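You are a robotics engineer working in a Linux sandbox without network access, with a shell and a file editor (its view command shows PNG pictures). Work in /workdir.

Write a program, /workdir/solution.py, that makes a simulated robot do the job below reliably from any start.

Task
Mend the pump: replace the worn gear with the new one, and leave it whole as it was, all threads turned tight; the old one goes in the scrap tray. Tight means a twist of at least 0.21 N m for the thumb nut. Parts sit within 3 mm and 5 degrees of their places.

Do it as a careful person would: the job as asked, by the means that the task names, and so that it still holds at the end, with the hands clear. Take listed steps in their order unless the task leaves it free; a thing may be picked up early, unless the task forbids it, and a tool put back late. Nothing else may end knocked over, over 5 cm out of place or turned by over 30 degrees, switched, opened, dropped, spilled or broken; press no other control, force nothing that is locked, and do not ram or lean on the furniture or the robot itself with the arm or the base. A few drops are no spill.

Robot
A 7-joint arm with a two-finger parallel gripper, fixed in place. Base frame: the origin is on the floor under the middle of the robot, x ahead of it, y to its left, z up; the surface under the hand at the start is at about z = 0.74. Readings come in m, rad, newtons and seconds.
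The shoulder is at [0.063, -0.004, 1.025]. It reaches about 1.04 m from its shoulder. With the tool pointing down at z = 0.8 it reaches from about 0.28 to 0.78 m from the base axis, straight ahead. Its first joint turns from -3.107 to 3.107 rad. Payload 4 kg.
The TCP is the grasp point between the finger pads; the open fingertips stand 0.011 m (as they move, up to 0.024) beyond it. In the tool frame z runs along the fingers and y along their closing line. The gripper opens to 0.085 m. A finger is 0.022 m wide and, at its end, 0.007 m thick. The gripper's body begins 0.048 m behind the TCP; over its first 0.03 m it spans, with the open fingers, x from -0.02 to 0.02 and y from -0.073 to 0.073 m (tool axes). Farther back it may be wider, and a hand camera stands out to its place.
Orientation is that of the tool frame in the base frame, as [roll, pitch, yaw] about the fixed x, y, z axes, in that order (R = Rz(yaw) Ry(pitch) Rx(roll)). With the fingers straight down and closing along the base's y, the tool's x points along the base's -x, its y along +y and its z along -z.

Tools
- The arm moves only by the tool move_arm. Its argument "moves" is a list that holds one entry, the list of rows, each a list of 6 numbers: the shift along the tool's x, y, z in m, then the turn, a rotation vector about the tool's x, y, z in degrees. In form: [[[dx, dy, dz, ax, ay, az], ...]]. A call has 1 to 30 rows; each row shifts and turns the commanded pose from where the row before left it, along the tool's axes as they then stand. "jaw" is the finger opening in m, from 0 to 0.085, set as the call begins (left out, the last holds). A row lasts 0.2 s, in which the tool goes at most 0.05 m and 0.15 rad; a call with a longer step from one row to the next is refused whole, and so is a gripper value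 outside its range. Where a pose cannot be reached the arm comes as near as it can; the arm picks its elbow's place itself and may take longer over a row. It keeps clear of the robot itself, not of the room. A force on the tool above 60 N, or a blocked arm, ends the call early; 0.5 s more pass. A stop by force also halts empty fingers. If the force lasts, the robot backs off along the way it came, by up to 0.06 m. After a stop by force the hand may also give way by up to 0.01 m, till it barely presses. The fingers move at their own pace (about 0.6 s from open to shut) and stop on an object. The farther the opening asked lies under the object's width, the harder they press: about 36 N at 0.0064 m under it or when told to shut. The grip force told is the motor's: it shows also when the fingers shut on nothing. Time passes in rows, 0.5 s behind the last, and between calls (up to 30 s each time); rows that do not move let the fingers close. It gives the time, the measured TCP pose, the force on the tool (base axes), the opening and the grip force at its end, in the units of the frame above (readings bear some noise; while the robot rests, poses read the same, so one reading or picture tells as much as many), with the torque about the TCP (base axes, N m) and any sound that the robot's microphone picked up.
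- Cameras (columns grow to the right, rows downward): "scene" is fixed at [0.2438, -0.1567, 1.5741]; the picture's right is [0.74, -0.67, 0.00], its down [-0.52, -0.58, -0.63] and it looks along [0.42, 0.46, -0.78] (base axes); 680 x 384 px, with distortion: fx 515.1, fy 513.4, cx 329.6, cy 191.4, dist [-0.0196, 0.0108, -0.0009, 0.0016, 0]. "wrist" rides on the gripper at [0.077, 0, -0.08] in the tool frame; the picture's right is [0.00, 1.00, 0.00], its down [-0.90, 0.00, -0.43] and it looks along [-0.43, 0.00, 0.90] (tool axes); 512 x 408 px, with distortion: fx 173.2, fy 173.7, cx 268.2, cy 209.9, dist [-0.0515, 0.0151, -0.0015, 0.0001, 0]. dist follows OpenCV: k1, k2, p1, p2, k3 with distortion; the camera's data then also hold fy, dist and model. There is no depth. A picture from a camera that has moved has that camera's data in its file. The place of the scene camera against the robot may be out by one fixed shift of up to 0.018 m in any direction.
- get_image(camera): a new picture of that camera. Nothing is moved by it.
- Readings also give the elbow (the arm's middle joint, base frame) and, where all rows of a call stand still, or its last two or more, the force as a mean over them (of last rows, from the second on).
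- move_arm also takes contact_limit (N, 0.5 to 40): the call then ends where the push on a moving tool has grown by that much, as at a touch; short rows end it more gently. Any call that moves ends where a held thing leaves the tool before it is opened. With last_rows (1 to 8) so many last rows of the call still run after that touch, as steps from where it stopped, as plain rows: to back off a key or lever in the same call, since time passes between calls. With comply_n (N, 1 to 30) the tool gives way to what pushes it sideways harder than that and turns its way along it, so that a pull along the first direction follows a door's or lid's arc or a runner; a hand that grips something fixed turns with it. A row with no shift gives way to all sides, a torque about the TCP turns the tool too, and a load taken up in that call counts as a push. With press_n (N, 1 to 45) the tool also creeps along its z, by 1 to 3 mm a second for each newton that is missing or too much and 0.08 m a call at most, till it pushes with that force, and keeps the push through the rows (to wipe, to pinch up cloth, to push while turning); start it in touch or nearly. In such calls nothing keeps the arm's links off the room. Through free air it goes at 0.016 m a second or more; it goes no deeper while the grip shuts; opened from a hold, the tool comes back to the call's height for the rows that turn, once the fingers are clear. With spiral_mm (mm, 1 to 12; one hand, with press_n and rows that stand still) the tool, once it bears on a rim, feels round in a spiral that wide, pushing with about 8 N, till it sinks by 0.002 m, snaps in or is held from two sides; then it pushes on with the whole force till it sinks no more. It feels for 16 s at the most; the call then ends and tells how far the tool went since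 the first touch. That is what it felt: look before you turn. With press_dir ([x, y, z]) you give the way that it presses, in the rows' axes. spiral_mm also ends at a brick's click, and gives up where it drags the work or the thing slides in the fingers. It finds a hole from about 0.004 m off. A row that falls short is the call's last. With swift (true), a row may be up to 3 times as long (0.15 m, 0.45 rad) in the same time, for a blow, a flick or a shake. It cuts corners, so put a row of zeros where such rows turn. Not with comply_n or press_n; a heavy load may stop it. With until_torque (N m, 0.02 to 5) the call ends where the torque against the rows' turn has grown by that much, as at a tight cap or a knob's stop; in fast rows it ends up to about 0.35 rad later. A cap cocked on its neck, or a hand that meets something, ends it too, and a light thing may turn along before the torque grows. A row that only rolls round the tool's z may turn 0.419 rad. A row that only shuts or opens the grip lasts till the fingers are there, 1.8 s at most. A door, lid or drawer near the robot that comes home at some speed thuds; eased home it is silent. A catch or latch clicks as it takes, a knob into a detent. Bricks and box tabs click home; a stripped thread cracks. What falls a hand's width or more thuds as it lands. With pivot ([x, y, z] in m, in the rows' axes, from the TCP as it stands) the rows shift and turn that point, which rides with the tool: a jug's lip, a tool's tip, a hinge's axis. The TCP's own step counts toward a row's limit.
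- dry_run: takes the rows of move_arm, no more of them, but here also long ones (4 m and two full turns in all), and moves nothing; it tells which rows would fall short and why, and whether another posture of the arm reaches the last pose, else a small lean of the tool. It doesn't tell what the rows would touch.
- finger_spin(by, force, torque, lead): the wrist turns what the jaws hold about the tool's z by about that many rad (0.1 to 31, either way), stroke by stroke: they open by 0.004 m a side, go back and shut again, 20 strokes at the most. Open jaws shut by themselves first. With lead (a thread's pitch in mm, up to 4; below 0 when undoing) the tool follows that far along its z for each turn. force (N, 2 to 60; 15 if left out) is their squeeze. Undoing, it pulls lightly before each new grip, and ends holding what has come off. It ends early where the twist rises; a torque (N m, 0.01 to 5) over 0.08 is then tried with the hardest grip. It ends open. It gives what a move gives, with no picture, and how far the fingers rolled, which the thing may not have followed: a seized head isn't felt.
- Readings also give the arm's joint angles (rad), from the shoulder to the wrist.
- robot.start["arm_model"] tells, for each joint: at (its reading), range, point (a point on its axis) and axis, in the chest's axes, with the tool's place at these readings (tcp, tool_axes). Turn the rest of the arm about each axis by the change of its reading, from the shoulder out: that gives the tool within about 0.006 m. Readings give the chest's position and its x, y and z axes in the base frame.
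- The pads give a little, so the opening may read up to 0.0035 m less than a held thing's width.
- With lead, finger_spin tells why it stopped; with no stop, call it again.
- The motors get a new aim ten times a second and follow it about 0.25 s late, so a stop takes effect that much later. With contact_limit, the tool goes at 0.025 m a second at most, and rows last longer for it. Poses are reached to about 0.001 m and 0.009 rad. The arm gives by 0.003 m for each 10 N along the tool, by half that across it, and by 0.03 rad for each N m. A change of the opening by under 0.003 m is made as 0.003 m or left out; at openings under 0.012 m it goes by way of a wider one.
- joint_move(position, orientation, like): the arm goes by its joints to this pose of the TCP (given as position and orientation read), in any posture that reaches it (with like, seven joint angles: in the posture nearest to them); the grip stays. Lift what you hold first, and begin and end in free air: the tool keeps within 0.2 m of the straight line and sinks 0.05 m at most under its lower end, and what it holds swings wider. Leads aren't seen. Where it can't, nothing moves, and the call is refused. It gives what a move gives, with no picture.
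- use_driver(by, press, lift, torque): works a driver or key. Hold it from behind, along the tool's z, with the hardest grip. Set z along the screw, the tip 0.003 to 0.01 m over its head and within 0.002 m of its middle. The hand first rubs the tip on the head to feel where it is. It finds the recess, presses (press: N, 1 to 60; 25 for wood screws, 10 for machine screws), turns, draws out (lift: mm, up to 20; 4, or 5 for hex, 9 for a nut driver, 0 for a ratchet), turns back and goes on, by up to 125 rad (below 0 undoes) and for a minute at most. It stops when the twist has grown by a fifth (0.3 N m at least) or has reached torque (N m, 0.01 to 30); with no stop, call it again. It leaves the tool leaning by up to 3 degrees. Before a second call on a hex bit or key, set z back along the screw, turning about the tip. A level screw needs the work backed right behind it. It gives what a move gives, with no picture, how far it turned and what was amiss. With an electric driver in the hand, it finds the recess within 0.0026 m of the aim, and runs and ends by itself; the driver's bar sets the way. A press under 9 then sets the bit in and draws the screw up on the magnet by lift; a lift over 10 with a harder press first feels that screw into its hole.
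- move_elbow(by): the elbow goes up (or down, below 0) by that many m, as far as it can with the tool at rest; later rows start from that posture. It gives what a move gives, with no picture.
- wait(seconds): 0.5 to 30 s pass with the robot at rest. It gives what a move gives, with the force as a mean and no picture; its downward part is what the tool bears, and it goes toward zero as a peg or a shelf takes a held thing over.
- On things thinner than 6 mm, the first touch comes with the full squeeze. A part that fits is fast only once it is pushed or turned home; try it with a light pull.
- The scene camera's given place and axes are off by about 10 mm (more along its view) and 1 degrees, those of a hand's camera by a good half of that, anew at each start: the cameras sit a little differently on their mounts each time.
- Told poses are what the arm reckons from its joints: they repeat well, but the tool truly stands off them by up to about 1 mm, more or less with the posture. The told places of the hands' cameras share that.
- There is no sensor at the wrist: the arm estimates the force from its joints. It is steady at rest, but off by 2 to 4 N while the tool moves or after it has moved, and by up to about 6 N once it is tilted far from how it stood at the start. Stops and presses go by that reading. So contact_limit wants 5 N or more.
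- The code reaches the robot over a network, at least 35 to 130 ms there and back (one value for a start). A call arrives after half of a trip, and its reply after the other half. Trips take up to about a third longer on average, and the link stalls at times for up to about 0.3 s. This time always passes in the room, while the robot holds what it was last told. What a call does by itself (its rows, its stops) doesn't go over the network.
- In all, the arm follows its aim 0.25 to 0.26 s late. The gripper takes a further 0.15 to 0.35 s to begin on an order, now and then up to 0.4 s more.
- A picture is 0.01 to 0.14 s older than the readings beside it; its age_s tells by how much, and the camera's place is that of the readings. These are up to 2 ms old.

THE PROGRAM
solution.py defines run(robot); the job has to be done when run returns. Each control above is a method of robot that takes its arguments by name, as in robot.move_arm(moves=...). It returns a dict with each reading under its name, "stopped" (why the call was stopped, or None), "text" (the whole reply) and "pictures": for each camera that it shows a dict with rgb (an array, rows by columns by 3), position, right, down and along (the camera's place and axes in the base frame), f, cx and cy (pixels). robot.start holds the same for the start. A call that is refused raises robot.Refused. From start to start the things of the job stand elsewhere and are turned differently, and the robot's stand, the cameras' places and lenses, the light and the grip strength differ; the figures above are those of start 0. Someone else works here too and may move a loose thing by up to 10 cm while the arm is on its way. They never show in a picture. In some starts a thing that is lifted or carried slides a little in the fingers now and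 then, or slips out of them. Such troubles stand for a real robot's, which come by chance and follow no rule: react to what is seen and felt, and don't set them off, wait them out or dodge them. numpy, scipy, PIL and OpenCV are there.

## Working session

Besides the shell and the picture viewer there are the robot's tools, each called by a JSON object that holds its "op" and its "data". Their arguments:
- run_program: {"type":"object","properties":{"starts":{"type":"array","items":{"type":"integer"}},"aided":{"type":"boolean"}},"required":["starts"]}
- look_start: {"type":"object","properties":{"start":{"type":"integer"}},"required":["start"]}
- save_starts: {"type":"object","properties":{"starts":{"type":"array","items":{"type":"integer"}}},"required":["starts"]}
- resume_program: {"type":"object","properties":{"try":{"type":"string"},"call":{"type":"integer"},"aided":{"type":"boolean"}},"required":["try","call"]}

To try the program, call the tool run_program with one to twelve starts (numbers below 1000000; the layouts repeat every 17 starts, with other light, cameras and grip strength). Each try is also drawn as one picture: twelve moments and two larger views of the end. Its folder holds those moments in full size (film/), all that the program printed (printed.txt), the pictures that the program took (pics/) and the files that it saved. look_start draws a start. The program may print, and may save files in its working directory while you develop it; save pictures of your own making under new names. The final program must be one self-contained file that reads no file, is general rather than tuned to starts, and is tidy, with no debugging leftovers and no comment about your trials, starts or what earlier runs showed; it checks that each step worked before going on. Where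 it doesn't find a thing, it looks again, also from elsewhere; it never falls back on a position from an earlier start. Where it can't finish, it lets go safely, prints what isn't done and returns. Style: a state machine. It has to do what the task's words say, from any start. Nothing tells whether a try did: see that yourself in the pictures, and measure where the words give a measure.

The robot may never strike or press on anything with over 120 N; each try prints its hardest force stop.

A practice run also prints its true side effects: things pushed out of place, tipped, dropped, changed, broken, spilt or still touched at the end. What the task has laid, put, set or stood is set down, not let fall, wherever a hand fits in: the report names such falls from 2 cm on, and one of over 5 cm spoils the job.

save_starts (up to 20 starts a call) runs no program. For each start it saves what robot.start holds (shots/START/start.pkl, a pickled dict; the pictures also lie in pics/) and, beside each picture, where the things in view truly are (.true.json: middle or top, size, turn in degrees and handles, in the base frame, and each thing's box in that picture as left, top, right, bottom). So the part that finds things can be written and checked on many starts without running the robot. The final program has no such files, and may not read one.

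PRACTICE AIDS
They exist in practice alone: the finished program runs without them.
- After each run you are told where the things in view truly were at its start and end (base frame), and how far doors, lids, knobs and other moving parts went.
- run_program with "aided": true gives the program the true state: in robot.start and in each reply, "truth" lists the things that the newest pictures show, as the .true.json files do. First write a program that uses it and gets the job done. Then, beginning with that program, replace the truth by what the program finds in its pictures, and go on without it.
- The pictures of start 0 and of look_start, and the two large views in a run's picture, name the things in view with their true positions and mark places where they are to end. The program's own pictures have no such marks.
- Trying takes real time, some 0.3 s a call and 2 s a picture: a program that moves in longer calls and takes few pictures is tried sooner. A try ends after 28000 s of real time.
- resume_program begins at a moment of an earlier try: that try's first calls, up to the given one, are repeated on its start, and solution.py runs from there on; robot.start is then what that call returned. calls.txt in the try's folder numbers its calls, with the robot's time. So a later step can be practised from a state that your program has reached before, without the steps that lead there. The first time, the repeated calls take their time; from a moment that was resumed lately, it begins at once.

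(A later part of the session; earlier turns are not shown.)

{"op": "run_program", "data": {"starts": [0], "aided": true}}

```text
start 0: the program ran to its end; ended at 19 s after 21 calls; force stops 0; side effects: none; picture: runs/004_start0/film.png
truly, at the start (base frame, m): new gear middle [0.671, 0.121, 0.765], turned 166.0 degrees; pump gasket middle [0.61, 0.25, 0.791], turned -90.0 degrees; pump cover middle [0.61, 0.25, 0.797], turned -90.0 degrees; thumb nut middle [0.61, 0.304, 0.817], turned -90.0 degrees; thumb nut middle [0.61, 0.196, 0.817], turned -90.0 degrees; scrap tray top [0.7, 0.01, 0.744], turned -90.0 degrees; leaflet middle [0.808, 0.342, 0.873], turned -90.0 degrees
truly, at the end (base frame, m): new gear middle [0.671, 0.121, 0.765], turned 166.0 degrees; pump gasket middle [0.61, 0.25, 0.791], turned -90.0 degrees; pump cover middle [0.61, 0.25, 0.797], turned -90.0 degrees; thumb nut middle [0.61, 0.196, 0.817], turned -90.0 degrees; scrap tray top [0.7, 0.01, 0.744], turned -90.0 degrees; scrap tray middle [0.7, 0.01, 0.752], turned -90.0 degrees; leaflet middle [0.808, 0.342, 0.873], turned -90.0 degrees
go [0.5  0.25 1.  ] -> [0.4999, 0.2502, 0.999] [3.14, -0.003, -3.14] [-0.8, -1.1, -1.0] None []
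clock: 1.1
position: [0.4999, 0.2502, 0.999]
orientation: [3.14, -0.003, -3.14]
force: [-0.8, -1.1, -1.0]
torque: [0.16, -0.11, -0.02]
grip_width: 0.0851
gripper_force: 0.0
joint angles: [0.513, 0.506, 0.0, 1.337, -0.003, 1.3, 2.63]
elbow: [0.24, 0.0951, 1.3928]
joints allow a turn about the tool's z of: [6.283, -0.524]
chest position: [0.0001, 0.0001, 1.0247]
chest axes: [[1.0, 0.0, 0.0], [0.0, 1.0, 0.0], [0.0, 0.0, 1.0]]
go [0.62 0.25 0.9 ] -> [0.6206, 0.2495, 0.8992] [3.141, -0.003, -3.14] [-0.3, -0.2, 0.1] None []
go [0.61 0.25 0.86] -> [0.61, 0.2508, 0.8592] [-3.141, 0.0, 3.141] [0.2, 0.1, 1.2] None []
go [0.55 0.25 0.84] -> [0.5508, 0.2504, 0.8406] [-3.14, 0.436, 3.14] [-1.2, -0.8, 0.0] None []
go [0.6  0.25 0.86] -> [0.6006, 0.2499, 0.86] [3.138, -0.436, 3.141] [-1.6, 0.0, -0.3] None []
go [0.68 0.22 0.92] -> [0.6798, 0.2206, 0.9204] [3.136, 0.612, 3.136] [-0.8, -0.4, -0.2] None []
go [0.68 0.34 0.92] -> [0.6805, 0.3392, 0.92] [-3.14, 0.611, 3.136] [-1.1, -1.0, 0.3] None []
go [0.68 0.46 0.92] -> [0.6804, 0.461, 0.92] [3.142, 0.611, 3.136] [-1.4, -2.7, 0.8] None []
go [0.58 0.   0.92] -> [0.58, 0.0019, 0.9201] [3.136, 0.005, -3.138] [-2.5, -0.3, -1.2] None []
go [0.58 0.   0.82] -> [0.5798, 0.0013, 0.82] [-3.141, -0.002, -3.14] [-0.5, -1.1, 1.3] None []
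go [0.66  0.121 0.82 ] -> [0.6602, 0.1212, 0.8194] [-3.14, -0.003, -3.14] [0.2, -0.1, 0.9] None []
taken
```

```bash
cd /workdir; ls -R runs/004_start0; cat runs/004_start0/calls.txt | head -30; cat > /tmp/m.py <<'E'
import sys,cv2,numpy as np
# usage: m.py out cols scale [crop x0,y0,x1,y1|-] files
out,cols,sc,crop=sys.argv[1],int(sys.argv[2]),float(sys.argv[3]),sys.argv[4]
ims=[]
for f in sys.argv[5:]:
    im=cv2.imread(f)
    if crop!='-':
        x0,y0,x1,y1=map(int,crop.split(','));im=im[y0:y1,x0:x1]
    im=cv2.resize(im,None,fx=sc,fy=sc,interpolation=cv2.INTER_CUBIC)
    cv2.putText(im,f.split('/')[-1][:12],(4,14),0,0.5,(0,0,255),1)
    ims.append(im)
h=max(i.shape[0] for i in ims);w=max(i.shape[1] for i in ims)
ims=[cv2.copyMakeBorder(i,0,h-i.shape[0],0,w-i.shape[1],0) for i in ims]
while len(ims)%cols: ims.append(np.zeros_like(ims[0]))
cv2.imwrite(out,np.vstack([np.hstack(ims[k:k+cols]) for k in range(0,len(ims),cols)]))
E
mkdir -p tools; cp /tmp/m.py tools/m.py; python3 tools/m.py view/a.png 3 1 - $(ls runs/004_start0/pics/*wrist.png | tail -10 | head -9)
```

```text
runs/004_start0:
calls.txt
film
film.png
pics
printed.txt
solution.py

runs/004_start0/film:
00_0s.png
01_0s.png
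02_5s.png
03_5s.png
04_5s.png
05_10s.png
06_10s.png
07_16s.png
08_16s.png
09_16s.png
10_19s.png
11_19s.png

runs/004_start0/pics:
000_scene.json
000_scene.png
000_wrist.json
000_wrist.png
003_wrist.json
003_wrist.png
005_wrist.json
005_wrist.png
008_wrist.json
008_wrist.png
010_wrist.json
010_wrist.png
013_wrist.json
013_wrist.png
015_wrist.json
015_wrist.png
017_wrist.json
017_wrist.png
020_wrist.json
020_wrist.png
022_wrist.json
022_wrist.png
024_wrist.json
024_wrist.png
1 1.1 s move_arm
2 2.5 s move_arm
3 2.5 s get_image
4 3.5 s move_arm
5 3.6 s get_image
6 5.1 s move_arm
7 5.1 s get_image
8 7.7 s move_arm
9 7.7 s get_image
10 10.1 s move_arm
11 10.3 s get_image
12 11.7 s move_arm
13 11.7 s get_image
14 12.9 s move_arm
15 12.9 s get_image
16 15.9 s move_arm
17 15.9 s get_image
18 17.1 s move_arm
19 17.2 s get_image
20 18.5 s move_arm
21 18.6 s get_image
```

View /workdir/view/a.png

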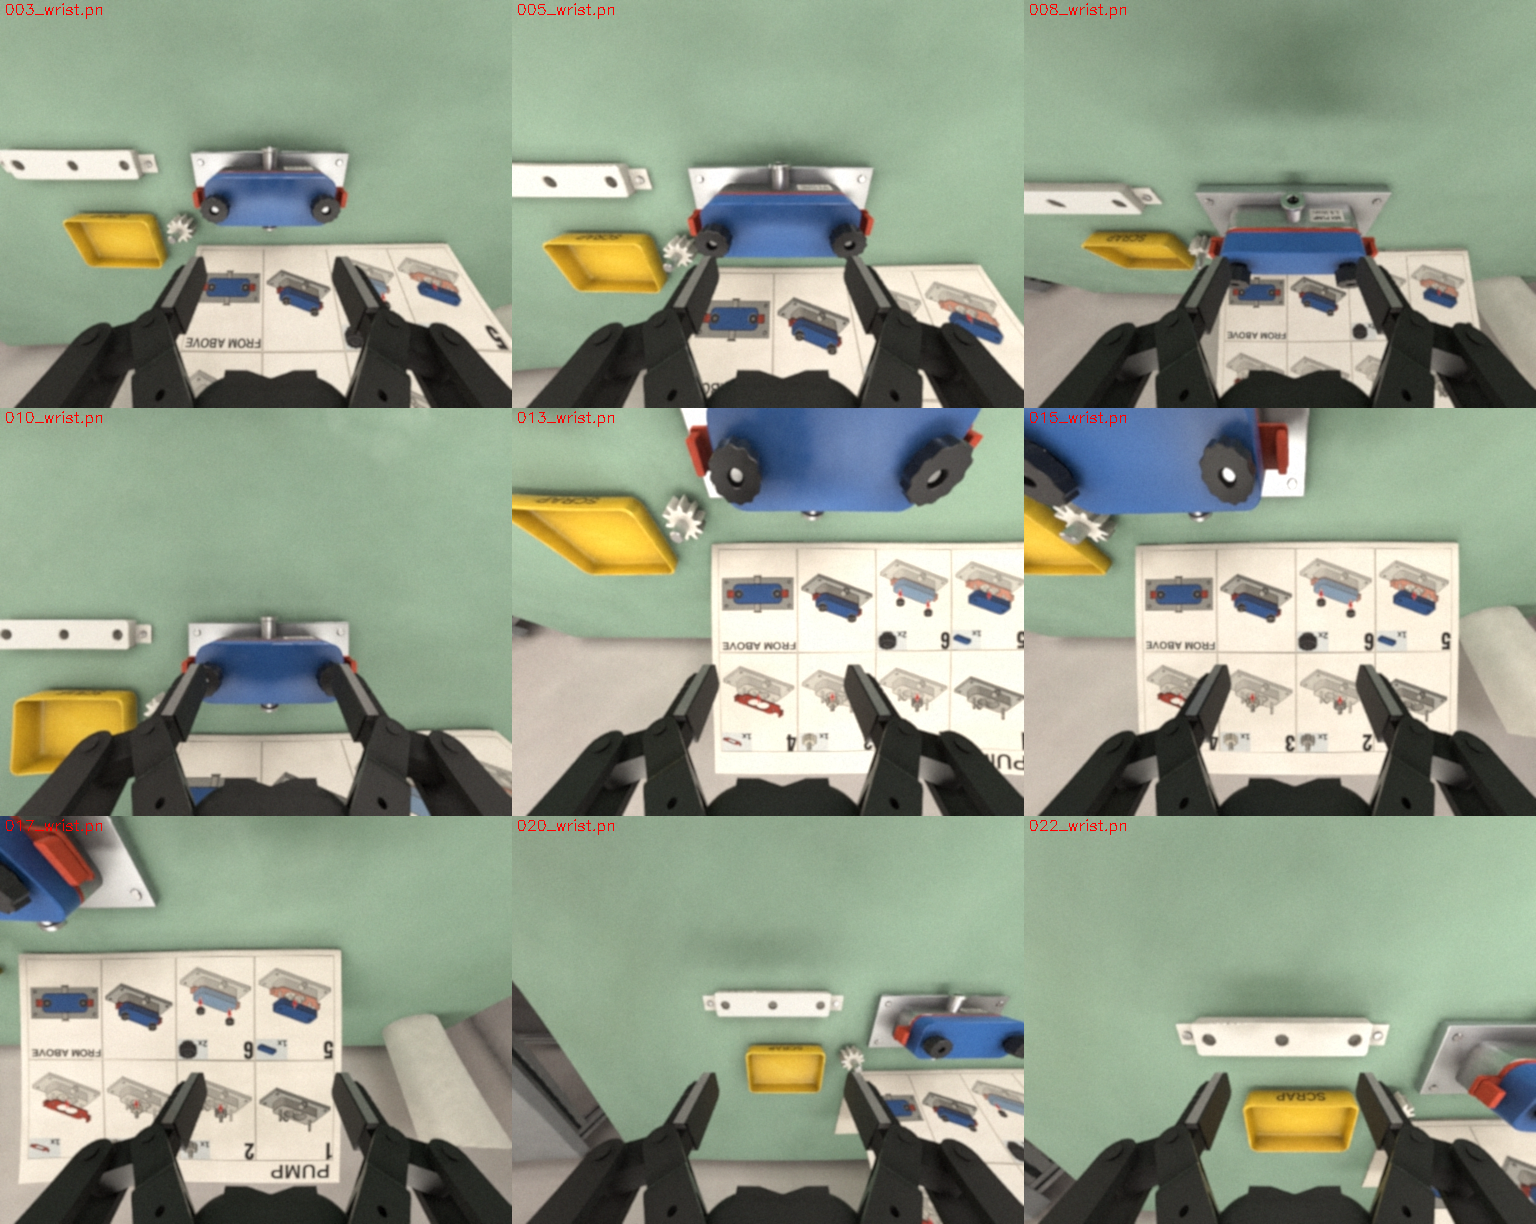

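```bash
cd /workdir; python3 - <<'E'
import cv2,numpy as np
a=cv2.imread('runs/004_start0/pics/015_wrist.png')[130:370,105:440]
a=cv2.rotate(a,cv2.ROTATE_180)
a=cv2.resize(a,None,fx=3.5,fy=3.5,interpolation=cv2.INTER_CUBIC)
import pickle
d=pickle.load(open('shots/6/start.pkl','rb'))['pictures']['scene']['rgb'][:,:,::-1]
M=cv2.getPerspectiveTransform(np.float32([[14,198],[245,77],[319,222],[146,385]]),np.float32([[0,0],[1172,0],[1172,780],[0,780]]))
b=cv2.warpPerspective(d,M,(a.shape[1],780),flags=cv2.INTER_CUBIC)
cv2.imwrite('view/a.png',np.vstack([a,b]))
E
```

```text
(no output)
```

View /workdir/view/a.png

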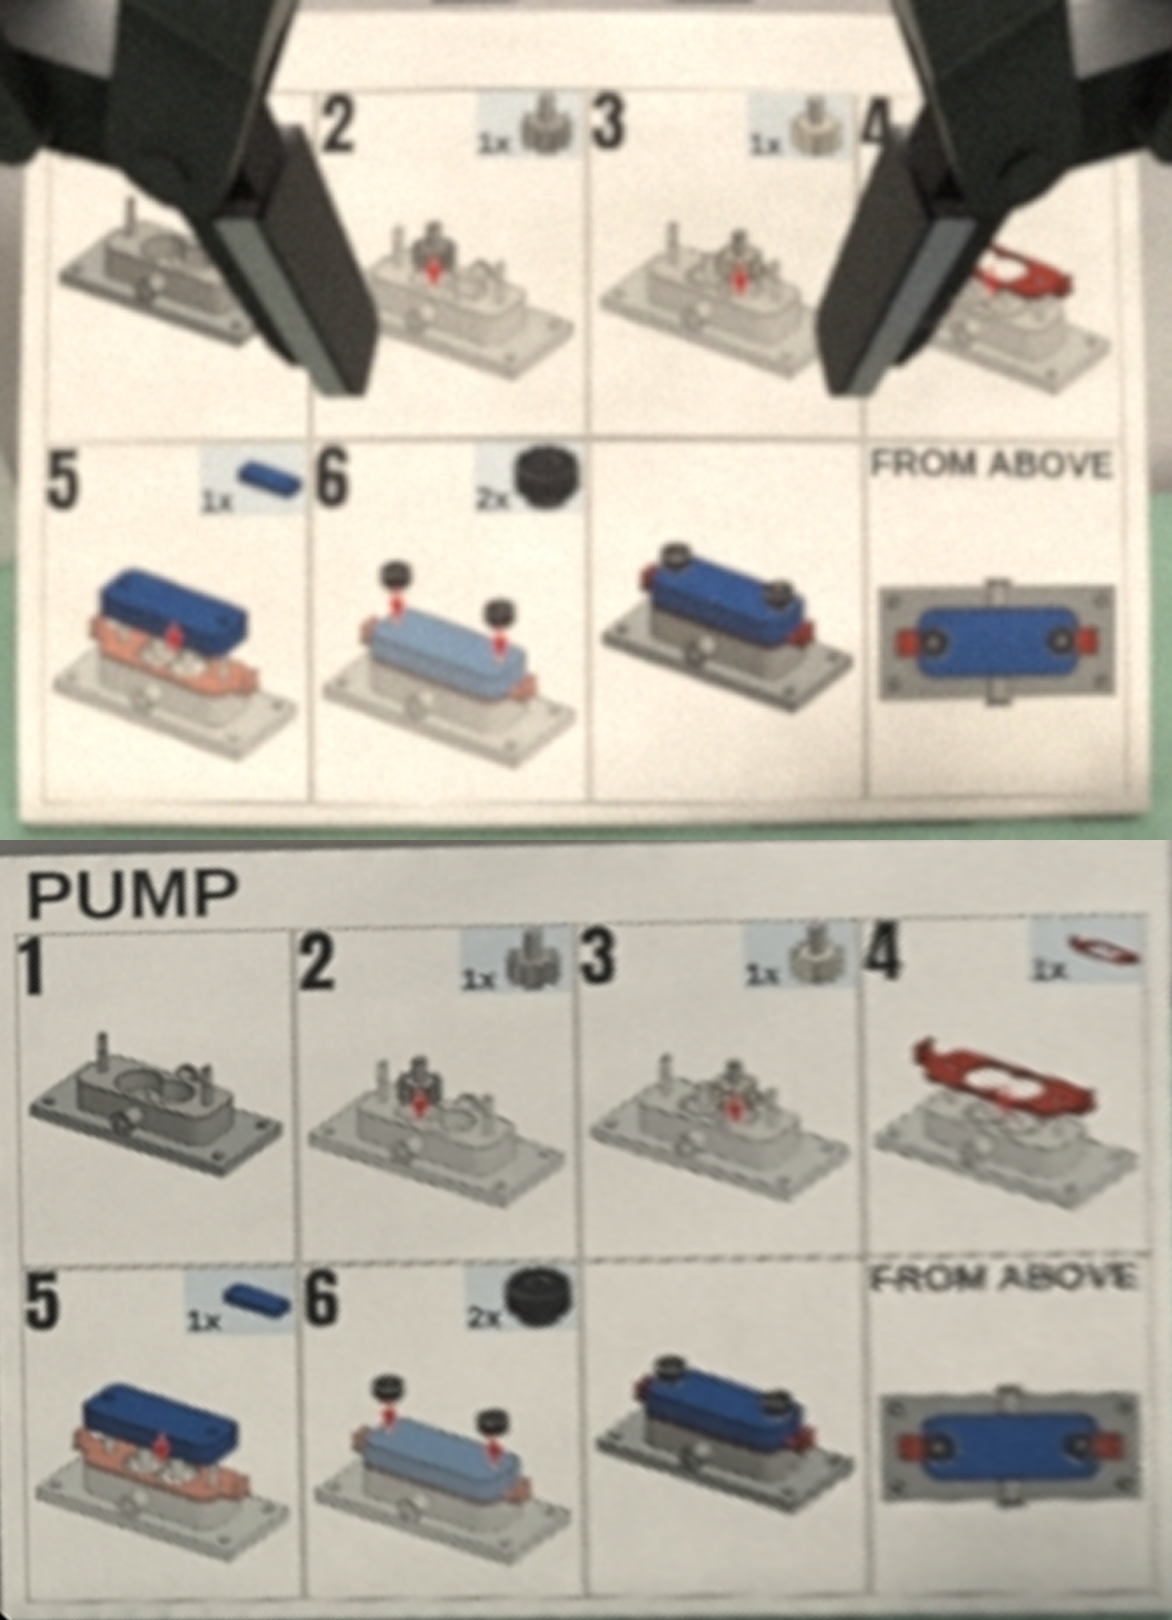

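```bash
cd /workdir; mkdir -p dev; cat > dev/lib0.py <<'E'
import numpy as np
from scipy.spatial.transform import Rotation as Rot

def pose(r):
    return np.array(r['position'],float), Rot.from_euler('xyz', r['orientation']).as_matrix()

def brief(r):
    return ' '.join(f"{k}={r.get(k)}" for k in ('clock','position','orientation','force','torque','grip_width','gripper_force','stopped'))

class Arm:
    def __init__(s, robot):
        s.r=robot; s.last=robot.start
        s.p,s.R=pose(robot.start)
    def sync(s):
        s.p,s.R=pose(s.last)
    def go(s,p=None,R=None,step=0.04,still=0,**kw):
        R=s.R if R is None else R
        p=s.p if p is None else np.array(p,float)
        rv=Rot.from_matrix(s.R.T@R).as_rotvec()
        n=int(max(1,np.ceil(np.linalg.norm(p-s.p)/step),np.ceil(np.linalg.norm(rv)/0.14)))
        rows=[];Rc=s.R
        for i in range(n):
            rows.append(list(Rc.T@(p-s.p)/n)+list(np.degrees(rv/n)))
            Rc=Rc@Rot.from_rotvec(rv/n).as_matrix()
        rows=[[float(x) for x in r] for r in rows]+[[0]*6]*still
        s.last=s.r.move_arm(moves=[rows],**kw)
        s.p,s.R=p,R
        print('go',p.round(4),kw,'->',brief(s.last))
        extra(s.last)
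        if s.last['stopped'] or 'press_n' in kw or 'comply_n' in kw: s.sync()
        return s.last
    def spin(s,**kw):
        s.last=s.r.finger_spin(**kw)
        print('spin',kw,brief(s.last)); extra(s.last)
        s.sync()
        return s.last
    def look(s,cam='wrist',names=None):
        r=s.r.get_image(camera=cam)
        for t in r.get('truth',[]) if isinstance(r.get('truth',[]),list) else [r['truth']]:
            if names and any(n in t.get('name','') for n in names):
                print('    T',{k:v for k,v in t.items() if k!='box'})
        return r
KNOWN=('clock','position','orientation','force','torque','grip_width','gripper_force','joint angles','elbow','chest','joints allow')
def extra(r):
    for l in r['text'].split('\n'):
        if not l.startswith(KNOWN): print('    |',l)

def down(yaw,tilt=0):
    return Rot.from_euler('z',yaw,degrees=True).as_matrix()@np.diag([-1.,1,-1])@Rot.from_euler('y',tilt,degrees=True).as_matrix()
E
cat dev/lib0.py > solution.py; cat >> solution.py <<'E'
def run(robot):
    a=Arm(robot)
    print(robot.start.keys()); print(robot.start['truth'][:2])
    a.go([0.61,0.196,0.90],down(0),jaw=0.045)
    a.look(names=['nut'])
    a.go([0.61,0.196,0.835])
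    a.look(names=['nut'])
    for k in range(5):
        r=a.spin(by=-6.28,lead=-1.5,torque=0.6,force=20)
        print(r.keys())
        a.look(names=['nut'])
        if r['grip_width']<0.029: break
    a.go(a.p+[0,0,0.03])
    a.look(names=['nut'])
E
```

```text
(no output)
```

{"op": "run_program", "data": {"starts": [0], "aided": true}}

```text
start 0: the program ran to its end; ended at 190 s after 16 calls; force stops 0; side effects: none; picture: runs/005_start0/film.png
truly, at the start (base frame, m): new gear middle [0.671, 0.121, 0.765], turned 166.0 degrees; pump gasket middle [0.61, 0.25, 0.791], turned -90.0 degrees; pump cover middle [0.61, 0.25, 0.797], turned -90.0 degrees; thumb nut middle [0.61, 0.304, 0.817], turned -90.0 degrees; thumb nut middle [0.61, 0.196, 0.817], turned -90.0 degrees; scrap tray top [0.7, 0.01, 0.744], turned -90.0 degrees; leaflet middle [0.808, 0.342, 0.873], turned -90.0 degrees
truly, at the end (base frame, m): new gear middle [0.671, 0.121, 0.765], turned 166.0 degrees; pump gasket middle [0.61, 0.25, 0.791], turned -90.0 degrees; pump cover middle [0.61, 0.25, 0.797], turned -90.0 degrees; thumb nut middle [0.61, 0.304, 0.817], turned -90.0 degrees; thumb nut middle [0.61, 0.196, 0.824], turned -92.0 degrees; scrap tray top [0.7, 0.01, 0.744], turned -90.0 degrees; scrap tray middle [0.7, 0.01, 0.752], turned -90.0 degrees; leaflet middle [0.808, 0.342, 0.873], turned -90.0 degrees
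name': 'thumb nut', 'centre': [0.61, 0.304, 0.817], 'size': [0.028, 0.028, 0.019], 'yaw': -90.0, 'tilt': 0, 'foot_top_z': [0.808, 0.827]}
    T {'name': 'thumb nut', 'centre': [0.61, 0.196, 0.821], 'size': [0.028, 0.028, 0.019], 'yaw': -91.0, 'tilt': 0, 'foot_top_z': [0.812, 0.831]}
spin {'by': -6.28, 'lead': -1.5, 'torque': 0.6, 'force': 20} clock=152.4 position=[0.6101, 0.1962, 0.8428] orientation=[3.133, 0.004, 3.117] force=[-0.4, 0.5, -0.3] torque=[-0.02, -0.1, 0.08] grip_width=0.042 gripper_force=0.0 stopped=None
    | mean force: [-0.44, 0.49, -0.35]
    | fingers rolled: -6.283
    | strokes: 3
dict_keys(['stopped', 'text', 'clock', 'position', 'orientation', 'force', 'mean force', 'torque', 'grip_width', 'gripper_force', 'joint angles', 'elbow', 'chest position', 'chest axes', 'fingers rolled', 'strokes', 'truth', 'pictures'])
    T {'name': 'thumb nut', 'centre': [0.61, 0.304, 0.817], 'size': [0.028, 0.028, 0.019], 'yaw': -90.0, 'tilt': 0, 'foot_top_z': [0.808, 0.827]}
    T {'name': 'thumb nut', 'centre': [0.61, 0.196, 0.822], 'size': [0.028, 0.028, 0.019], 'yaw': -92.0, 'tilt': 0, 'foot_top_z': [0.813, 0.832]}
spin {'by': -6.28, 'lead': -1.5, 'torque': 0.6, 'force': 20} clock=189.4 position=[0.6098, 0.1961, 0.8442] orientation=[3.135, -0.002, 3.117] force=[-0.9, -0.4, 0.0] torque=[0.11, -0.15, 0.03] grip_width=0.042 gripper_force=0.0 stopped=None
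    | mean force: [-0.95, -0.29, -0.05]
    | fingers rolled: -6.283
    | strokes: 3
dict_keys(['stopped', 'text', 'clock', 'position', 'orientation', 'force', 'mean force', 'torque', 'grip_width', 'gripper_force', 'joint angles', 'elbow', 'chest position', 'chest axes', 'fingers rolled', 'strokes', 'truth', 'pictures'])
    T {'name': 'thumb nut', 'centre': [0.61, 0.304, 0.817], 'size': [0.028, 0.028, 0.019], 'yaw': -90.0, 'tilt': 0, 'foot_top_z': [0.808, 0.827]}
    T {'name': 'thumb nut', 'centre': [0.61, 0.196, 0.824], 'size': [0.028, 0.028, 0.019], 'yaw': -92.0, 'tilt': 0, 'foot_top_z': [0.814, 0.833]}
go [0.6098 0.1961 0.8742] {} -> clock=190.2 position=[0.6093, 0.1961, 0.8744] orientation=[3.135, -0.002, 3.117] force=[0.5, 0.8, 0.0] torque=[-0.09, 0.04, -0.06] grip_width=0.0416 gripper_force=0.0 stopped=None
    T {'name': 'thumb nut', 'centre': [0.61, 0.304, 0.817], 'size': [0.028, 0.028, 0.019], 'yaw': -90.0, 'tilt': 0, 'foot_top_z': [0.808, 0.827]}
    T {'name': 'thumb nut', 'centre': [0.61, 0.196, 0.824], 'size': [0.028, 0.028, 0.019], 'yaw': -92.0, 'tilt': 0, 'foot_top_z': [0.814, 0.833]}
```

```bash
cd /workdir; cat runs/005_start0/calls.txt; head -c 3500 runs/005_start0/printed.txt
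cat dev/lib0.py > solution.py; cat >> solution.py <<'E'
def run(robot):
    a=Arm(robot)
    a.go([0.61,0.196,0.8405],down(0))
    for k in range(4):
        r=a.spin(by=-12.56,lead=-1.25,torque=0.6,force=20)
        a.look(names=['nut'])
        if r['grip_width']<0.029: break
    a.go(a.p+[0,0,0.03])
    a.look(names=['nut'])
E
```

```text
1 1.9 s move_arm
2 2.0 s get_image
3 3.0 s move_arm
4 3.0 s get_image
5 40.2 s finger_spin
6 40.3 s get_image
7 77.8 s finger_spin
8 77.9 s get_image
9 115.4 s finger_spin
10 115.5 s get_image
11 152.4 s finger_spin
12 152.5 s get_image
13 189.4 s finger_spin
14 189.5 s get_image
15 190.2 s move_arm
16 190.3 s get_image
dict_keys(['stopped', 'text', 'clock', 'position', 'orientation', 'force', 'torque', 'grip_width', 'gripper_force', 'joint angles', 'elbow', 'chest position', 'chest axes', 'truth', 'pictures', 'arm_model'])
[{'name': 'new gear', 'centre': [0.671, 0.121, 0.765], 'size': [0.038, 0.037, 0.05], 'yaw': 166.0, 'tilt': 0, 'foot_top_z': [0.74, 0.79]}, {'name': 'pump gasket', 'centre': [0.61, 0.25, 0.791], 'size': [0.172, 0.056, 0.018], 'yaw': -90.0, 'tilt': 0, 'foot_top_z': [0.782, 0.8]}]
go [0.61  0.196 0.9  ] {'jaw': 0.045} -> clock=1.9 position=[0.6105, 0.1954, 0.8997] orientation=[3.138, -0.002, -3.142] force=[-0.3, -0.4, 0.3] torque=[-0.04, 0.02, -0.07] grip_width=0.0451 gripper_force=0.0 stopped=None
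    T {'name': 'thumb nut', 'centre': [0.61, 0.304, 0.817], 'size': [0.028, 0.028, 0.019], 'yaw': -90.0, 'tilt': 0, 'foot_top_z': [0.808, 0.827]}
    T {'name': 'thumb nut', 'centre': [0.61, 0.196, 0.817], 'size': [0.028, 0.028, 0.019], 'yaw': -90.0, 'tilt': 0, 'foot_top_z': [0.808, 0.827]}
go [0.61  0.196 0.835] {} -> clock=3.0 position=[0.6102, 0.1959, 0.8354] orientation=[-3.142, 0.002, 3.142] force=[-0.7, -0.7, 0.0] torque=[0.06, -0.04, -0.11] grip_width=0.0451 gripper_force=0.1 stopped=None
    T {'name': 'thumb nut', 'centre': [0.61, 0.304, 0.817], 'size': [0.028, 0.028, 0.019], 'yaw': -90.0, 'tilt': 0, 'foot_top_z': [0.808, 0.827]}
    T {'name': 'thumb nut', 'centre': [0.61, 0.196, 0.817], 'size': [0.028, 0.028, 0.019], 'yaw': -90.0, 'tilt': 0, 'foot_top_z': [0.808, 0.827]}
spin {'by': -6.28, 'lead': -1.5, 'torque': 0.6, 'force': 20} clock=40.2 position=[0.6102, 0.1963, 0.8369] orientation=[3.14, 0.0, 3.138] force=[-1.0, -0.1, -0.9] torque=[-0.04, -0.22, -0.05] grip_width=0.0416 gripper_force=0.0 stopped=None
    | mean force: [-1.13, -0.15, -0.9]
    | fingers rolled: -6.283
    | strokes: 3
dict_keys(['stopped', 'text', 'clock', 'position', 'orientation', 'force', 'mean force', 'torque', 'grip_width', 'gripper_force', 'joint angles', 'elbow', 'chest position', 'chest axes', 'fingers rolled', 'strokes', 'truth', 'pictures'])
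    T {'name': 'thumb nut', 'centre': [0.61, 0.304, 0.817], 'size': [0.028, 0.028, 0.019], 'yaw': -90.0, 'tilt': 0, 'foot_top_z': [0.808, 0.827]}
    T {'name': 'thumb nut', 'centre': [0.61, 0.196, 0.819], 'size': [0.028, 0.028, 0.019], 'yaw': -90.0, 'tilt': 0, 'foot_top_z': [0.809, 0.828]}
spin {'by': -6.28, 'lead': -1.5, 'torque': 0.6, 'force': 20} clock=77.8 position=[0.61, 0.1966, 0.8391] orientation=[-3.135, -0.001, 3.126] force=[-0.2, 0.0, 0.1] torque=[0.02, 0.05, 0.02] grip_width=0.042 gripper_force=0.1 stopped=None
    | mean force: [-0.2, 0.01, 0.03]
    | fingers rolled: -6.283
    | strokes: 3
dict_keys(['stopped', 'text', 'clock', 'position', 'orientation', 'force', 'mean force', 'torque', 'grip_width', 'gripper_force', 'joint angles', 'elbow', 'chest position', 'chest axes', 'fingers rolled', 'strokes', 'truth', 'pictures'])
    T {'name': 'thumb nut', 'centre': [0.61, 0.304, 0.817], 'size': [0.028, 0.028, 0.019], 'yaw': -90.0, 'tilt': 0, 'foot_top_z': [0.808, 0.827]}
    T {'name': 'thumb nut', 'centre': [0.61, 0.196, 0.82], 'size': [0.028, 0.028, 0.019], 'yaw': -91.0, 'tilt': 0, 'foot_top_z': [0.81, 0.829]}
spin {'by': -6.28, 'lead': -1.5, 'torque': 0.6, 'force': 20} clock=115.4 position=[0.6098, 0.1964, 0.8415] orientation=[-3.138, 0.003, 3.128] force=[-0.9, -0.9, -1.2] torque=[0.17, -0.05, 0.06] grip_width=0.0416 gripper_force=0.2 stopped=None
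    | mean force: [-0.99, -0.93, -1.24]
    | finger
```

{"op": "resume_program", "data": {"try": "runs/005_start0", "call": 14, "aided": true}}

```text
start 0: the program ran to its end; ended at 226 s after 5 calls; force stops 0; side effects: mp nut is still touched; picture: runs/006_start0/film.png
truly, at the start (base frame, m): new gear middle [0.671, 0.121, 0.765], turned 166.0 degrees; pump gasket middle [0.61, 0.25, 0.791], turned -90.0 degrees; pump cover middle [0.61, 0.25, 0.797], turned -90.0 degrees; thumb nut middle [0.61, 0.304, 0.817], turned -90.0 degrees; thumb nut middle [0.61, 0.196, 0.817], turned -90.0 degrees; scrap tray top [0.7, 0.01, 0.744], turned -90.0 degrees; leaflet middle [0.808, 0.342, 0.873], turned -90.0 degrees
truly, at the end (base frame, m): new gear middle [0.671, 0.121, 0.765], turned 166.0 degrees; pump gasket middle [0.61, 0.25, 0.791], turned -90.0 degrees; pump cover middle [0.61, 0.25, 0.797], turned -90.0 degrees; thumb nut middle [0.61, 0.304, 0.817], turned -90.0 degrees; thumb nut middle [0.61, 0.197, 0.86], turned -62.0 degrees; scrap tray top [0.7, 0.01, 0.744], turned -90.0 degrees; leaflet middle [0.808, 0.342, 0.873], turned -90.0 degrees; scrap tray middle [0.7, 0.01, 0.752], turned -90.0 degrees
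go [0.61   0.196  0.8405] {} -> clock=190.3 position=[0.6097, 0.1955, 0.8399] orientation=[3.14, 0.0, 3.14] force=[0.2, 0.9, 1.3] torque=[-0.1, 0.02, -0.02] grip_width=0.0416 gripper_force=0.1 stopped=None
spin {'by': -12.56, 'lead': -1.25, 'torque': 0.6, 'force': 20} clock=225.3 position=[0.6096, 0.1967, 0.8474] orientation=[3.142, 0.005, -2.616] force=[1.4, -0.9, -2.9] torque=[0.03, 0.19, 0.03] grip_width=0.028 gripper_force=35.8 stopped=it has come off its thread and is still held
    | fingers rolled: -6.807
    | strokes: 3
    | stopped: it has come off its thread and is still held
    T {'name': 'thumb nut', 'centre': [0.61, 0.304, 0.817], 'size': [0.028, 0.028, 0.019], 'yaw': -90.0, 'tilt': 0, 'foot_top_z': [0.808, 0.827]}
    T {'name': 'thumb nut', 'centre': [0.61, 0.197, 0.83], 'size': [0.028, 0.028, 0.019], 'yaw': -62.0, 'tilt': 0, 'foot_top_z': [0.82, 0.839]}
go [0.6096 0.1967 0.8774] {} -> clock=226.1 position=[0.6101, 0.1963, 0.8774] orientation=[3.14, 0.003, -2.618] force=[-1.8, 0.0, 1.5] torque=[-0.03, -0.31, 0.01] grip_width=0.028 gripper_force=36.0 stopped=None
    T {'name': 'thumb nut', 'centre': [0.61, 0.304, 0.817], 'size': [0.028, 0.028, 0.019], 'yaw': -90.0, 'tilt': 0, 'foot_top_z': [0.808, 0.827]}
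    T {'name': 'thumb nut', 'centre': [0.61, 0.197, 0.86], 'size': [0.028, 0.028, 0.019], 'yaw': -62.0, 'tilt': 0, 'foot_top_z': [0.851, 0.87]}
```

```bash
cd /workdir; cat runs/006_start0/calls.txt | tail -6
python3 - <<'E'
s=open('dev/lib0.py').read()
s=s.replace("import numpy as np","import time\nimport numpy as np\nT0=time.time()")
s=s.replace("return ' '.join(f\"{k}={r.get(k)}\"","return f'[{time.time()-T0:.0f}] q7={r[\"joint angles\"][6]} '+' '.join(f\"{k}={r.get(k)}\"")
s=s.replace("    def spin(s","""    def roll(s,ang,dz=0,step=0.41,still=0,**kw):
        n=int(np.ceil(abs(ang)/step))
        rows=[[0,0,dz/n,0,0,float(np.degrees(ang/n))]]*n+[[0]*6]*still
        s.last=s.r.move_arm(moves=[rows],**kw)
        s.p=s.p+s.R[:,2]*dz; s.R=s.R@Rot.from_rotvec([0,0,ang]).as_matrix()
        print('roll',round(ang,2),dz,kw,'->',brief(s.last)); extra(s.last)
        if s.last['stopped'] or 'press_n' in kw or 'comply_n' in kw: s.sync()
        return s.last
    def jaw(s,w,n=1):
        s.last=s.r.move_arm(moves=[[[0]*6]*n],jaw=w)
        print('jaw',w,brief(s.last)); extra(s.last)
        return s.last
    def spin(s""")
open('dev/lib0.py','w').write(s)
E
cat dev/lib0.py > solution.py; cat >> solution.py <<'E'
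def run(robot):
    a=Arm(robot)
    a.go([0.61,0.196,0.88],down(0))
    a.look(names=['nut'])
    a.go([0.50,0.15,0.88])
    a.go([0.50,0.15,0.775])
    a.go([0.50,0.15,0.755],contact_limit=6,step=0.004)
    a.jaw(0.045)
    a.go([0.50,0.15,0.88])
    a.go([0.63,0.196,0.86],jaw=0.085)
    a.look(names=['nut'])
    a.go([0.61,0.304,0.87],jaw=0.042)
    a.go([0.61,0.304,0.835])
    q=a.last['joint angles'][6]
    r=a.roll(0.3)
    sg=np.sign(a.last['joint angles'][6]-q)
    print('sign',sg)
    for k in range(8):
        q=a.last['joint angles'][6]
        a.roll(2.9-sg*q)
        a.jaw(0)
        try:
            a.roll(-5.8,dz=-0.00125*5.8/6.283)
        except robot.Refused as e:
            print(e)
            a.roll(-5.8)
        p=a.p.copy()
        r=a.go(p+[0,0,0.002],still=2)
        if r['force'][2]>-4: 
            break
        a.go(p)
        a.jaw(0.042)
    a.look(names=['nut'])
E
```

```text
14 189.5 s get_image
15 190.3 s move_arm
16 225.3 s finger_spin
17 225.3 s get_image
18 226.1 s move_arm
19 226.1 s get_image
```

{"op": "resume_program", "data": {"try": "runs/006_start0", "call": 19, "aided": true}}

```text
start 0: the program ran to its end; ended at 252 s after 17 calls; force stops 0; side effects: mp nut is still touched; picture: runs/007_start0/film.png
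truly, at the start (base frame, m): new gear middle [0.671, 0.121, 0.765], turned 166.0 degrees; pump gasket middle [0.61, 0.25, 0.791], turned -90.0 degrees; pump cover middle [0.61, 0.25, 0.797], turned -90.0 degrees; thumb nut middle [0.61, 0.304, 0.817], turned -90.0 degrees; thumb nut middle [0.61, 0.196, 0.817], turned -90.0 degrees; scrap tray top [0.7, 0.01, 0.744], turned -90.0 degrees; leaflet middle [0.808, 0.342, 0.873], turned -90.0 degrees
truly, at the end (base frame, m): new gear middle [0.671, 0.121, 0.765], turned 166.0 degrees; pump gasket middle [0.61, 0.25, 0.791], turned -90.0 degrees; pump cover middle [0.61, 0.25, 0.797], turned -90.0 degrees; thumb nut middle [0.61, 0.304, 0.819], turned -117.0 degrees; thumb nut middle [0.5, 0.149, 0.749], turned -100.0 degrees; scrap tray top [0.7, 0.01, 0.744], turned -90.0 degrees; leaflet middle [0.808, 0.342, 0.873], turned -90.0 degrees; scrap tray middle [0.7, 0.01, 0.752], turned -90.0 degrees
p_width=0.0451 gripper_force=0.1 stopped=None
go [0.63  0.196 0.86 ] {'jaw': 0.085} -> [53] q7=2.461 clock=235.3 position=[0.6306, 0.1951, 0.8598] orientation=[-3.14, -0.002, -3.136] force=[-1.1, -1.9, 0.5] torque=[0.2, -0.18, 0.01] grip_width=0.0851 gripper_force=0.1 stopped=None
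    T {'name': 'thumb nut', 'centre': [0.61, 0.304, 0.817], 'size': [0.028, 0.028, 0.019], 'yaw': -90.0, 'tilt': 0, 'foot_top_z': [0.808, 0.827]}
    T {'name': 'thumb nut', 'centre': [0.5, 0.149, 0.749], 'size': [0.028, 0.028, 0.019], 'yaw': -100.0, 'tilt': 0, 'foot_top_z': [0.74, 0.759]}
go [0.61  0.304 0.87 ] {'jaw': 0.042} -> [55] q7=2.335 clock=236.5 position=[0.6108, 0.3025, 0.8699] orientation=[-3.136, -0.002, -3.14] force=[-2.1, -1.3, 1.2] torque=[0.16, -0.35, 0.05] grip_width=0.0423 gripper_force=0.0 stopped=None
go [0.61  0.304 0.835] {} -> [56] q7=2.318 clock=237.4 position=[0.6099, 0.3032, 0.8344] orientation=[-3.14, -0.002, -3.138] force=[-1.4, -1.8, 0.6] torque=[0.28, -0.19, 0.08] grip_width=0.0423 gripper_force=0.0 stopped=None
roll 0.3 0 {} -> [57] q7=2.126 clock=238.2 position=[0.6112, 0.3023, 0.8356] orientation=[3.142, -0.002, 2.843] force=[-1.0, 1.3, 1.4] torque=[-0.14, -0.13, -0.02] grip_width=0.0423 gripper_force=0.1 stopped=None
sign -1.0
roll 5.03 0 {} -> [60] q7=-2.255 clock=243.2 position=[0.6102, 0.3024, 0.8338] orientation=[-3.14, 0.0, -2.185] force=[-0.4, 0.4, -1.1] torque=[0.04, -0.07, 0.02] grip_width=0.0423 gripper_force=0.1 stopped=None
jaw 0 [64] q7=-2.255 clock=244.9 position=[0.6096, 0.3039, 0.8352] orientation=[3.14, 0.002, -2.182] force=[-3.2, 0.7, -0.4] torque=[0.04, -0.05, 0.01] grip_width=0.0276 gripper_force=36.0 stopped=None
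    | mean force: [-2.75, 0.7, -0.67]
roll -5.8 -0.0011539073690911984 {} -> [83] q7=2.564 clock=250.5 position=[0.6094, 0.3038, 0.8362] orientation=[3.14, 0.0, -2.662] force=[-5.4, 0.2, -0.7] torque=[0.2, -0.01, 0.0] grip_width=0.0276 gripper_force=35.8 stopped=None
go [0.61   0.304  0.8382] {} -> [87] q7=2.564 clock=251.7 position=[0.6094, 0.3038, 0.8362] orientation=[3.14, -0.002, -2.662] force=[-4.3, 0.4, -3.4] torque=[0.26, -0.07, -0.01] grip_width=0.0276 gripper_force=35.5 stopped=None
    | mean force: [-4.39, 0.33, -3.57]
    T {'name': 'thumb nut', 'centre': [0.61, 0.304, 0.819], 'size': [0.028, 0.028, 0.019], 'yaw': -117.0, 'tilt': 0, 'foot_top_z': [0.809, 0.828]}
    T {'name': 'thumb nut', 'centre': [0.5, 0.149, 0.749], 'size': [0.028, 0.028, 0.019], 'yaw': -100.0, 'tilt': 0, 'foot_top_z': [0.74, 0.759]}
```

```bash
cd /workdir; head -12 runs/007_start0/printed.txt; tail -3 runs/007_start0/calls.txt
python3 - <<'E'
s=open('dev/lib0.py').read()
s=s.replace("""    def jaw(s""","""    def rows(s,rows,**kw):
        rows=[[float(x) for x in r] for r in rows]
        s.last=s.r.move_arm(moves=[rows],**kw)
        for r in rows:
            s.p=s.p+s.R@np.array(r[:3]); s.R=s.R@Rot.from_rotvec(np.radians(r[3:])).as_matrix()
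        print('rows',len(rows),s.p.round(4),kw,'->',brief(s.last)); extra(s.last)
        if s.last['stopped'] or 'press_n' in kw or 'comply_n' in kw: s.sync()
        return s.last
    def jaw(s""")
s=s.replace("print('    T',{k:v for k,v in t.items() if k!='box'})","print('    T',*[v for k,v in t.items() if k!='box'])")
s=s.replace("""' '.join(f"{k}={r.get(k)}" for k in ('clock','position','orientation','force','torque','grip_width','gripper_force','stopped'))""","""' '.join(f"{n}={r.get(k)}" for n,k in zip('t p o F M w g st'.split(),('clock','position','orientation','force','torque','grip_width','gripper_force','stopped')))""")
open('dev/lib0.py','w').write(s)
E
cat dev/lib0.py > solution.py; cat >> solution.py <<'E'
Z=[0]*6
def rl(ang,dz=0):
    n=int(np.ceil(abs(ang)/0.41))
    return [[0,0,dz/n,0,0,np.degrees(ang/n)]]*n
def run(robot):
    a=Arm(robot)
    a.jaw(0.042)
    a.go([0.61,0.304,0.8362])
    lead=0.00125*5.8/6.283
    for k in range(8):
        a.rows(rl(5.8))
        a.jaw(0)
        r=a.rows(rl(-5.8,-lead)+[[0,0,-0.004,0,0,0],Z,Z])
        lag=a.p[2]-r['position'][2]
        print('lag',lag, r['joint angles'])
        if lag<0.0015: break
        a.rows([[0,0,0.004,0,0,0],Z,Z],jaw=0.04)
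    a.go(a.p+[0,0,0.03])
    a.look(names=['nut'])
    a.go([0.50,0.35,0.88])
    a.go([0.50,0.35,0.775])
    a.go([0.50,0.35,0.755],contact_limit=6,step=0.004)
    a.jaw(0.045)
    a.go([0.50,0.35,0.88])
    a.go([0.63,0.25,0.87],down(0),jaw=0.085)
    a.look(names=['nut','cover'])
E
```

```text
go [0.61  0.196 0.88 ] {} -> [42] q7=2.435 clock=227.5 position=[0.6103, 0.1954, 0.8803] orientation=[-3.14, 0.005, -3.14] force=[0.7, -1.5, -1.5] torque=[0.21, 0.16, 0.0] grip_width=0.028 gripper_force=35.5 stopped=None
    T {'name': 'thumb nut', 'centre': [0.61, 0.304, 0.817], 'size': [0.028, 0.028, 0.019], 'yaw': -90.0, 'tilt': 0, 'foot_top_z': [0.808, 0.827]}
    T {'name': 'thumb nut', 'centre': [0.61, 0.195, 0.863], 'size': [0.028, 0.028, 0.019], 'yaw': -92.0, 'tilt': 0, 'foot_top_z': [0.853, 0.872]}
go [0.5  0.15 0.88] {} -> [45] q7=2.349 clock=228.8 position=[0.4996, 0.1495, 0.8805] orientation=[-3.142, 0.002, -3.138] force=[1.5, -1.7, 0.9] torque=[0.24, 0.16, 0.05] grip_width=0.0276 gripper_force=36.2 stopped=None
go [0.5   0.15  0.775] {} -> [47] q7=2.231 clock=230.0 position=[0.4998, 0.1497, 0.7743] orientation=[3.142, -0.002, -3.138] force=[-1.6, -2.0, -1.3] torque=[0.19, -0.28, -0.05] grip_width=0.0276 gripper_force=36.0 stopped=None
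go [0.5   0.15  0.755] {'contact_limit': 6} -> [49] q7=2.22 clock=231.5 position=[0.4996, 0.1503, 0.7668] orientation=[3.142, 0.0, -3.138] force=[-1.1, -0.5, -0.1] torque=[0.04, -0.18, 0.0] grip_width=0.0276 gripper_force=35.9 stopped=stopped in row 5: the force on the tool changed by as much as was asked; the commanded pose now lies on the row's line, as far along as the tool got
    | stopped in row 5: the force on the tool changed by as much as was asked; the commanded pose now lies on the row's line, as far along as the tool got
jaw 0.045 [51] q7=2.224 clock=232.6 position=[0.5006, 0.1497, 0.7666] orientation=[3.142, -0.002, -3.138] force=[-0.4, -1.2, 0.8] torque=[0.1, -0.05, 0.0] grip_width=0.0451 gripper_force=0.0 stopped=None
    | mean force: [-0.65, -1.02, 0.42]
go [0.5  0.15 0.88] {} -> [52] q7=2.346 clock=233.8 position=[0.5004, 0.1486, 0.8802] orientation=[-3.141, 0.002, -3.137] force=[0.7, 0.1, -2.2] torque=[-0.03, 0.01, 0.02] grip_width=0.0451 gripper_force=0.1 stopped=None
go [0.63  0.196 0.86 ] {'jaw': 0.085} -> [53] q7=2.461 clock=235.3 position=[0.6306, 0.1951, 0.8598] orientation=[-3.14, -0.002, -3.136] force=[-1.1, -1.9, 0.5] torque=[0.2, -0.18, 0.01] grip_width=0.0851 gripper_force=0.1 stopped=None
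    T {'name': 'thumb nut', 'centre': [0.61, 0.304, 0.817], 'size': [0.028, 0.028, 0.019], 'yaw': -90.0, 'tilt': 0, 'foot_top_z': [0.808, 0.827]}
34 250.5 s move_arm
35 251.7 s move_arm
36 251.7 s get_image
```

{"op": "resume_program", "data": {"try": "runs/007_start0", "call": 36, "aided": true}}

```text
start 0: the program ran to its end; ended at 324 s after 26 calls; force stops 2, the hardest at 60 N; side effects: none; picture: runs/008_start0/film.png
truly, at the start (base frame, m): new gear middle [0.671, 0.121, 0.765], turned 166.0 degrees; pump gasket middle [0.61, 0.25, 0.791], turned -90.0 degrees; pump cover middle [0.61, 0.25, 0.797], turned -90.0 degrees; thumb nut middle [0.61, 0.304, 0.817], turned -90.0 degrees; thumb nut middle [0.61, 0.196, 0.817], turned -90.0 degrees; scrap tray top [0.7, 0.01, 0.744], turned -90.0 degrees; leaflet middle [0.808, 0.342, 0.873], turned -90.0 degrees
truly, at the end (base frame, m): new gear middle [0.671, 0.121, 0.765], turned 166.0 degrees; pump gasket middle [0.61, 0.25, 0.791], turned -90.0 degrees; pump cover middle [0.61, 0.251, 0.797], turned -90.0 degrees; thumb nut middle [0.61, 0.304, 0.823], turned 74.0 degrees; thumb nut middle [0.501, 0.149, 0.749], turned -100.0 degrees; scrap tray top [0.7, 0.01, 0.744], turned -90.0 degrees; leaflet middle [0.808, 0.342, 0.873], turned -90.0 degrees; scrap tray middle [0.7, 0.01, 0.752], turned -90.0 degrees
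9, 0.749] [0.028, 0.028, 0.019] -100.0 0 [0.74, 0.759]
go [0.5  0.35 0.88] {} -> [140] q7=2.501 t=312.1 p=[0.6002, 0.2998, 0.8523] o=[-3.133, 0.014, -2.681] F=[-5.5, -1.5, 1.7] M=[-0.2, 0.05, -0.1] w=0.0273 g=35.7 st=stopped in row 3: the force on the tool passed its limit at 60 N (the readings are from after the stop); the commanded pose is now the measured one
    | stops so far: 1, the hardest at 60 N
    | stopped in row 3: the force on the tool passed its limit at 60 N (the readings are from after the stop); the commanded pose is now the measured one
go [0.5   0.35  0.775] {} -> [143] q7=2.306 t=313.4 p=[0.5725, 0.3085, 0.8313] o=[-3.082, 0.047, -2.726] F=[-0.6, 1.1, 1.3] M=[-0.14, -0.01, 0.1] w=0.0 g=27.4 st=stopped in row 4: the force on the tool passed its limit at 60 N (the readings are from after the stop); the commanded pose is now the measured one
    | stops so far: 2, the hardest at 60 N
    | stopped in row 4: the force on the tool passed its limit at 60 N (the readings are from after the stop); the commanded pose is now the measured one
go [0.5   0.35  0.755] {'contact_limit': 6} -> [149] q7=2.077 t=319.3 p=[0.5068, 0.347, 0.7644] o=[-3.088, 0.04, -2.724] F=[0.7, -0.4, 1.7] M=[0.13, 0.01, 0.13] w=0.0 g=28.1 st=stopped in row 27: the force on the tool changed by as much as was asked; the commanded pose now lies on the row's line, as far along as the tool got
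    | stops so far: 2, the hardest at 60 N
    | stopped in row 27: the force on the tool changed by as much as was asked; the commanded pose now lies on the row's line, as far along as the tool got
jaw 0.045 [150] q7=2.077 t=320.5 p=[0.5074, 0.3472, 0.7639] o=[-3.086, 0.04, -2.726] F=[0.0, -0.4, 1.3] M=[0.07, 0.01, 0.12] w=0.0451 g=0.1 st=None
    | mean force: [0.32, -0.49, 1.81]
    | stops so far: 2, the hardest at 60 N
go [0.5  0.35 0.88] {} -> [151] q7=2.147 t=321.8 p=[0.5004, 0.3503, 0.8804] o=[-3.086, 0.042, -2.725] F=[-0.7, -0.1, -0.6] M=[-0.02, -0.07, -0.08] w=0.0451 g=0.1 st=None
    | stops so far: 2, the hardest at 60 N
go [0.63 0.25 0.87] {'jaw': 0.085} -> [152] q7=2.189 t=323.5 p=[0.6309, 0.2496, 0.87] o=[-3.142, 0.0, 3.14] F=[-2.0, -1.3, 0.9] M=[0.17, -0.21, 0.01] w=0.0851 g=0.1 st=None
    | stops so far: 2, the hardest at 60 N
    T pump cover [0.61, 0.251, 0.797] [0.136, 0.056, 0.022] -90.0 0 [0.786, 0.808]
    T thumb nut [0.61, 0.304, 0.823] [0.028, 0.028, 0.019] 74.0 0 [0.813, 0.832]
    T thumb nut [0.501, 0.149, 0.749] [0.028, 0.028, 0.019] -100.0 0 [0.74, 0.759]
```

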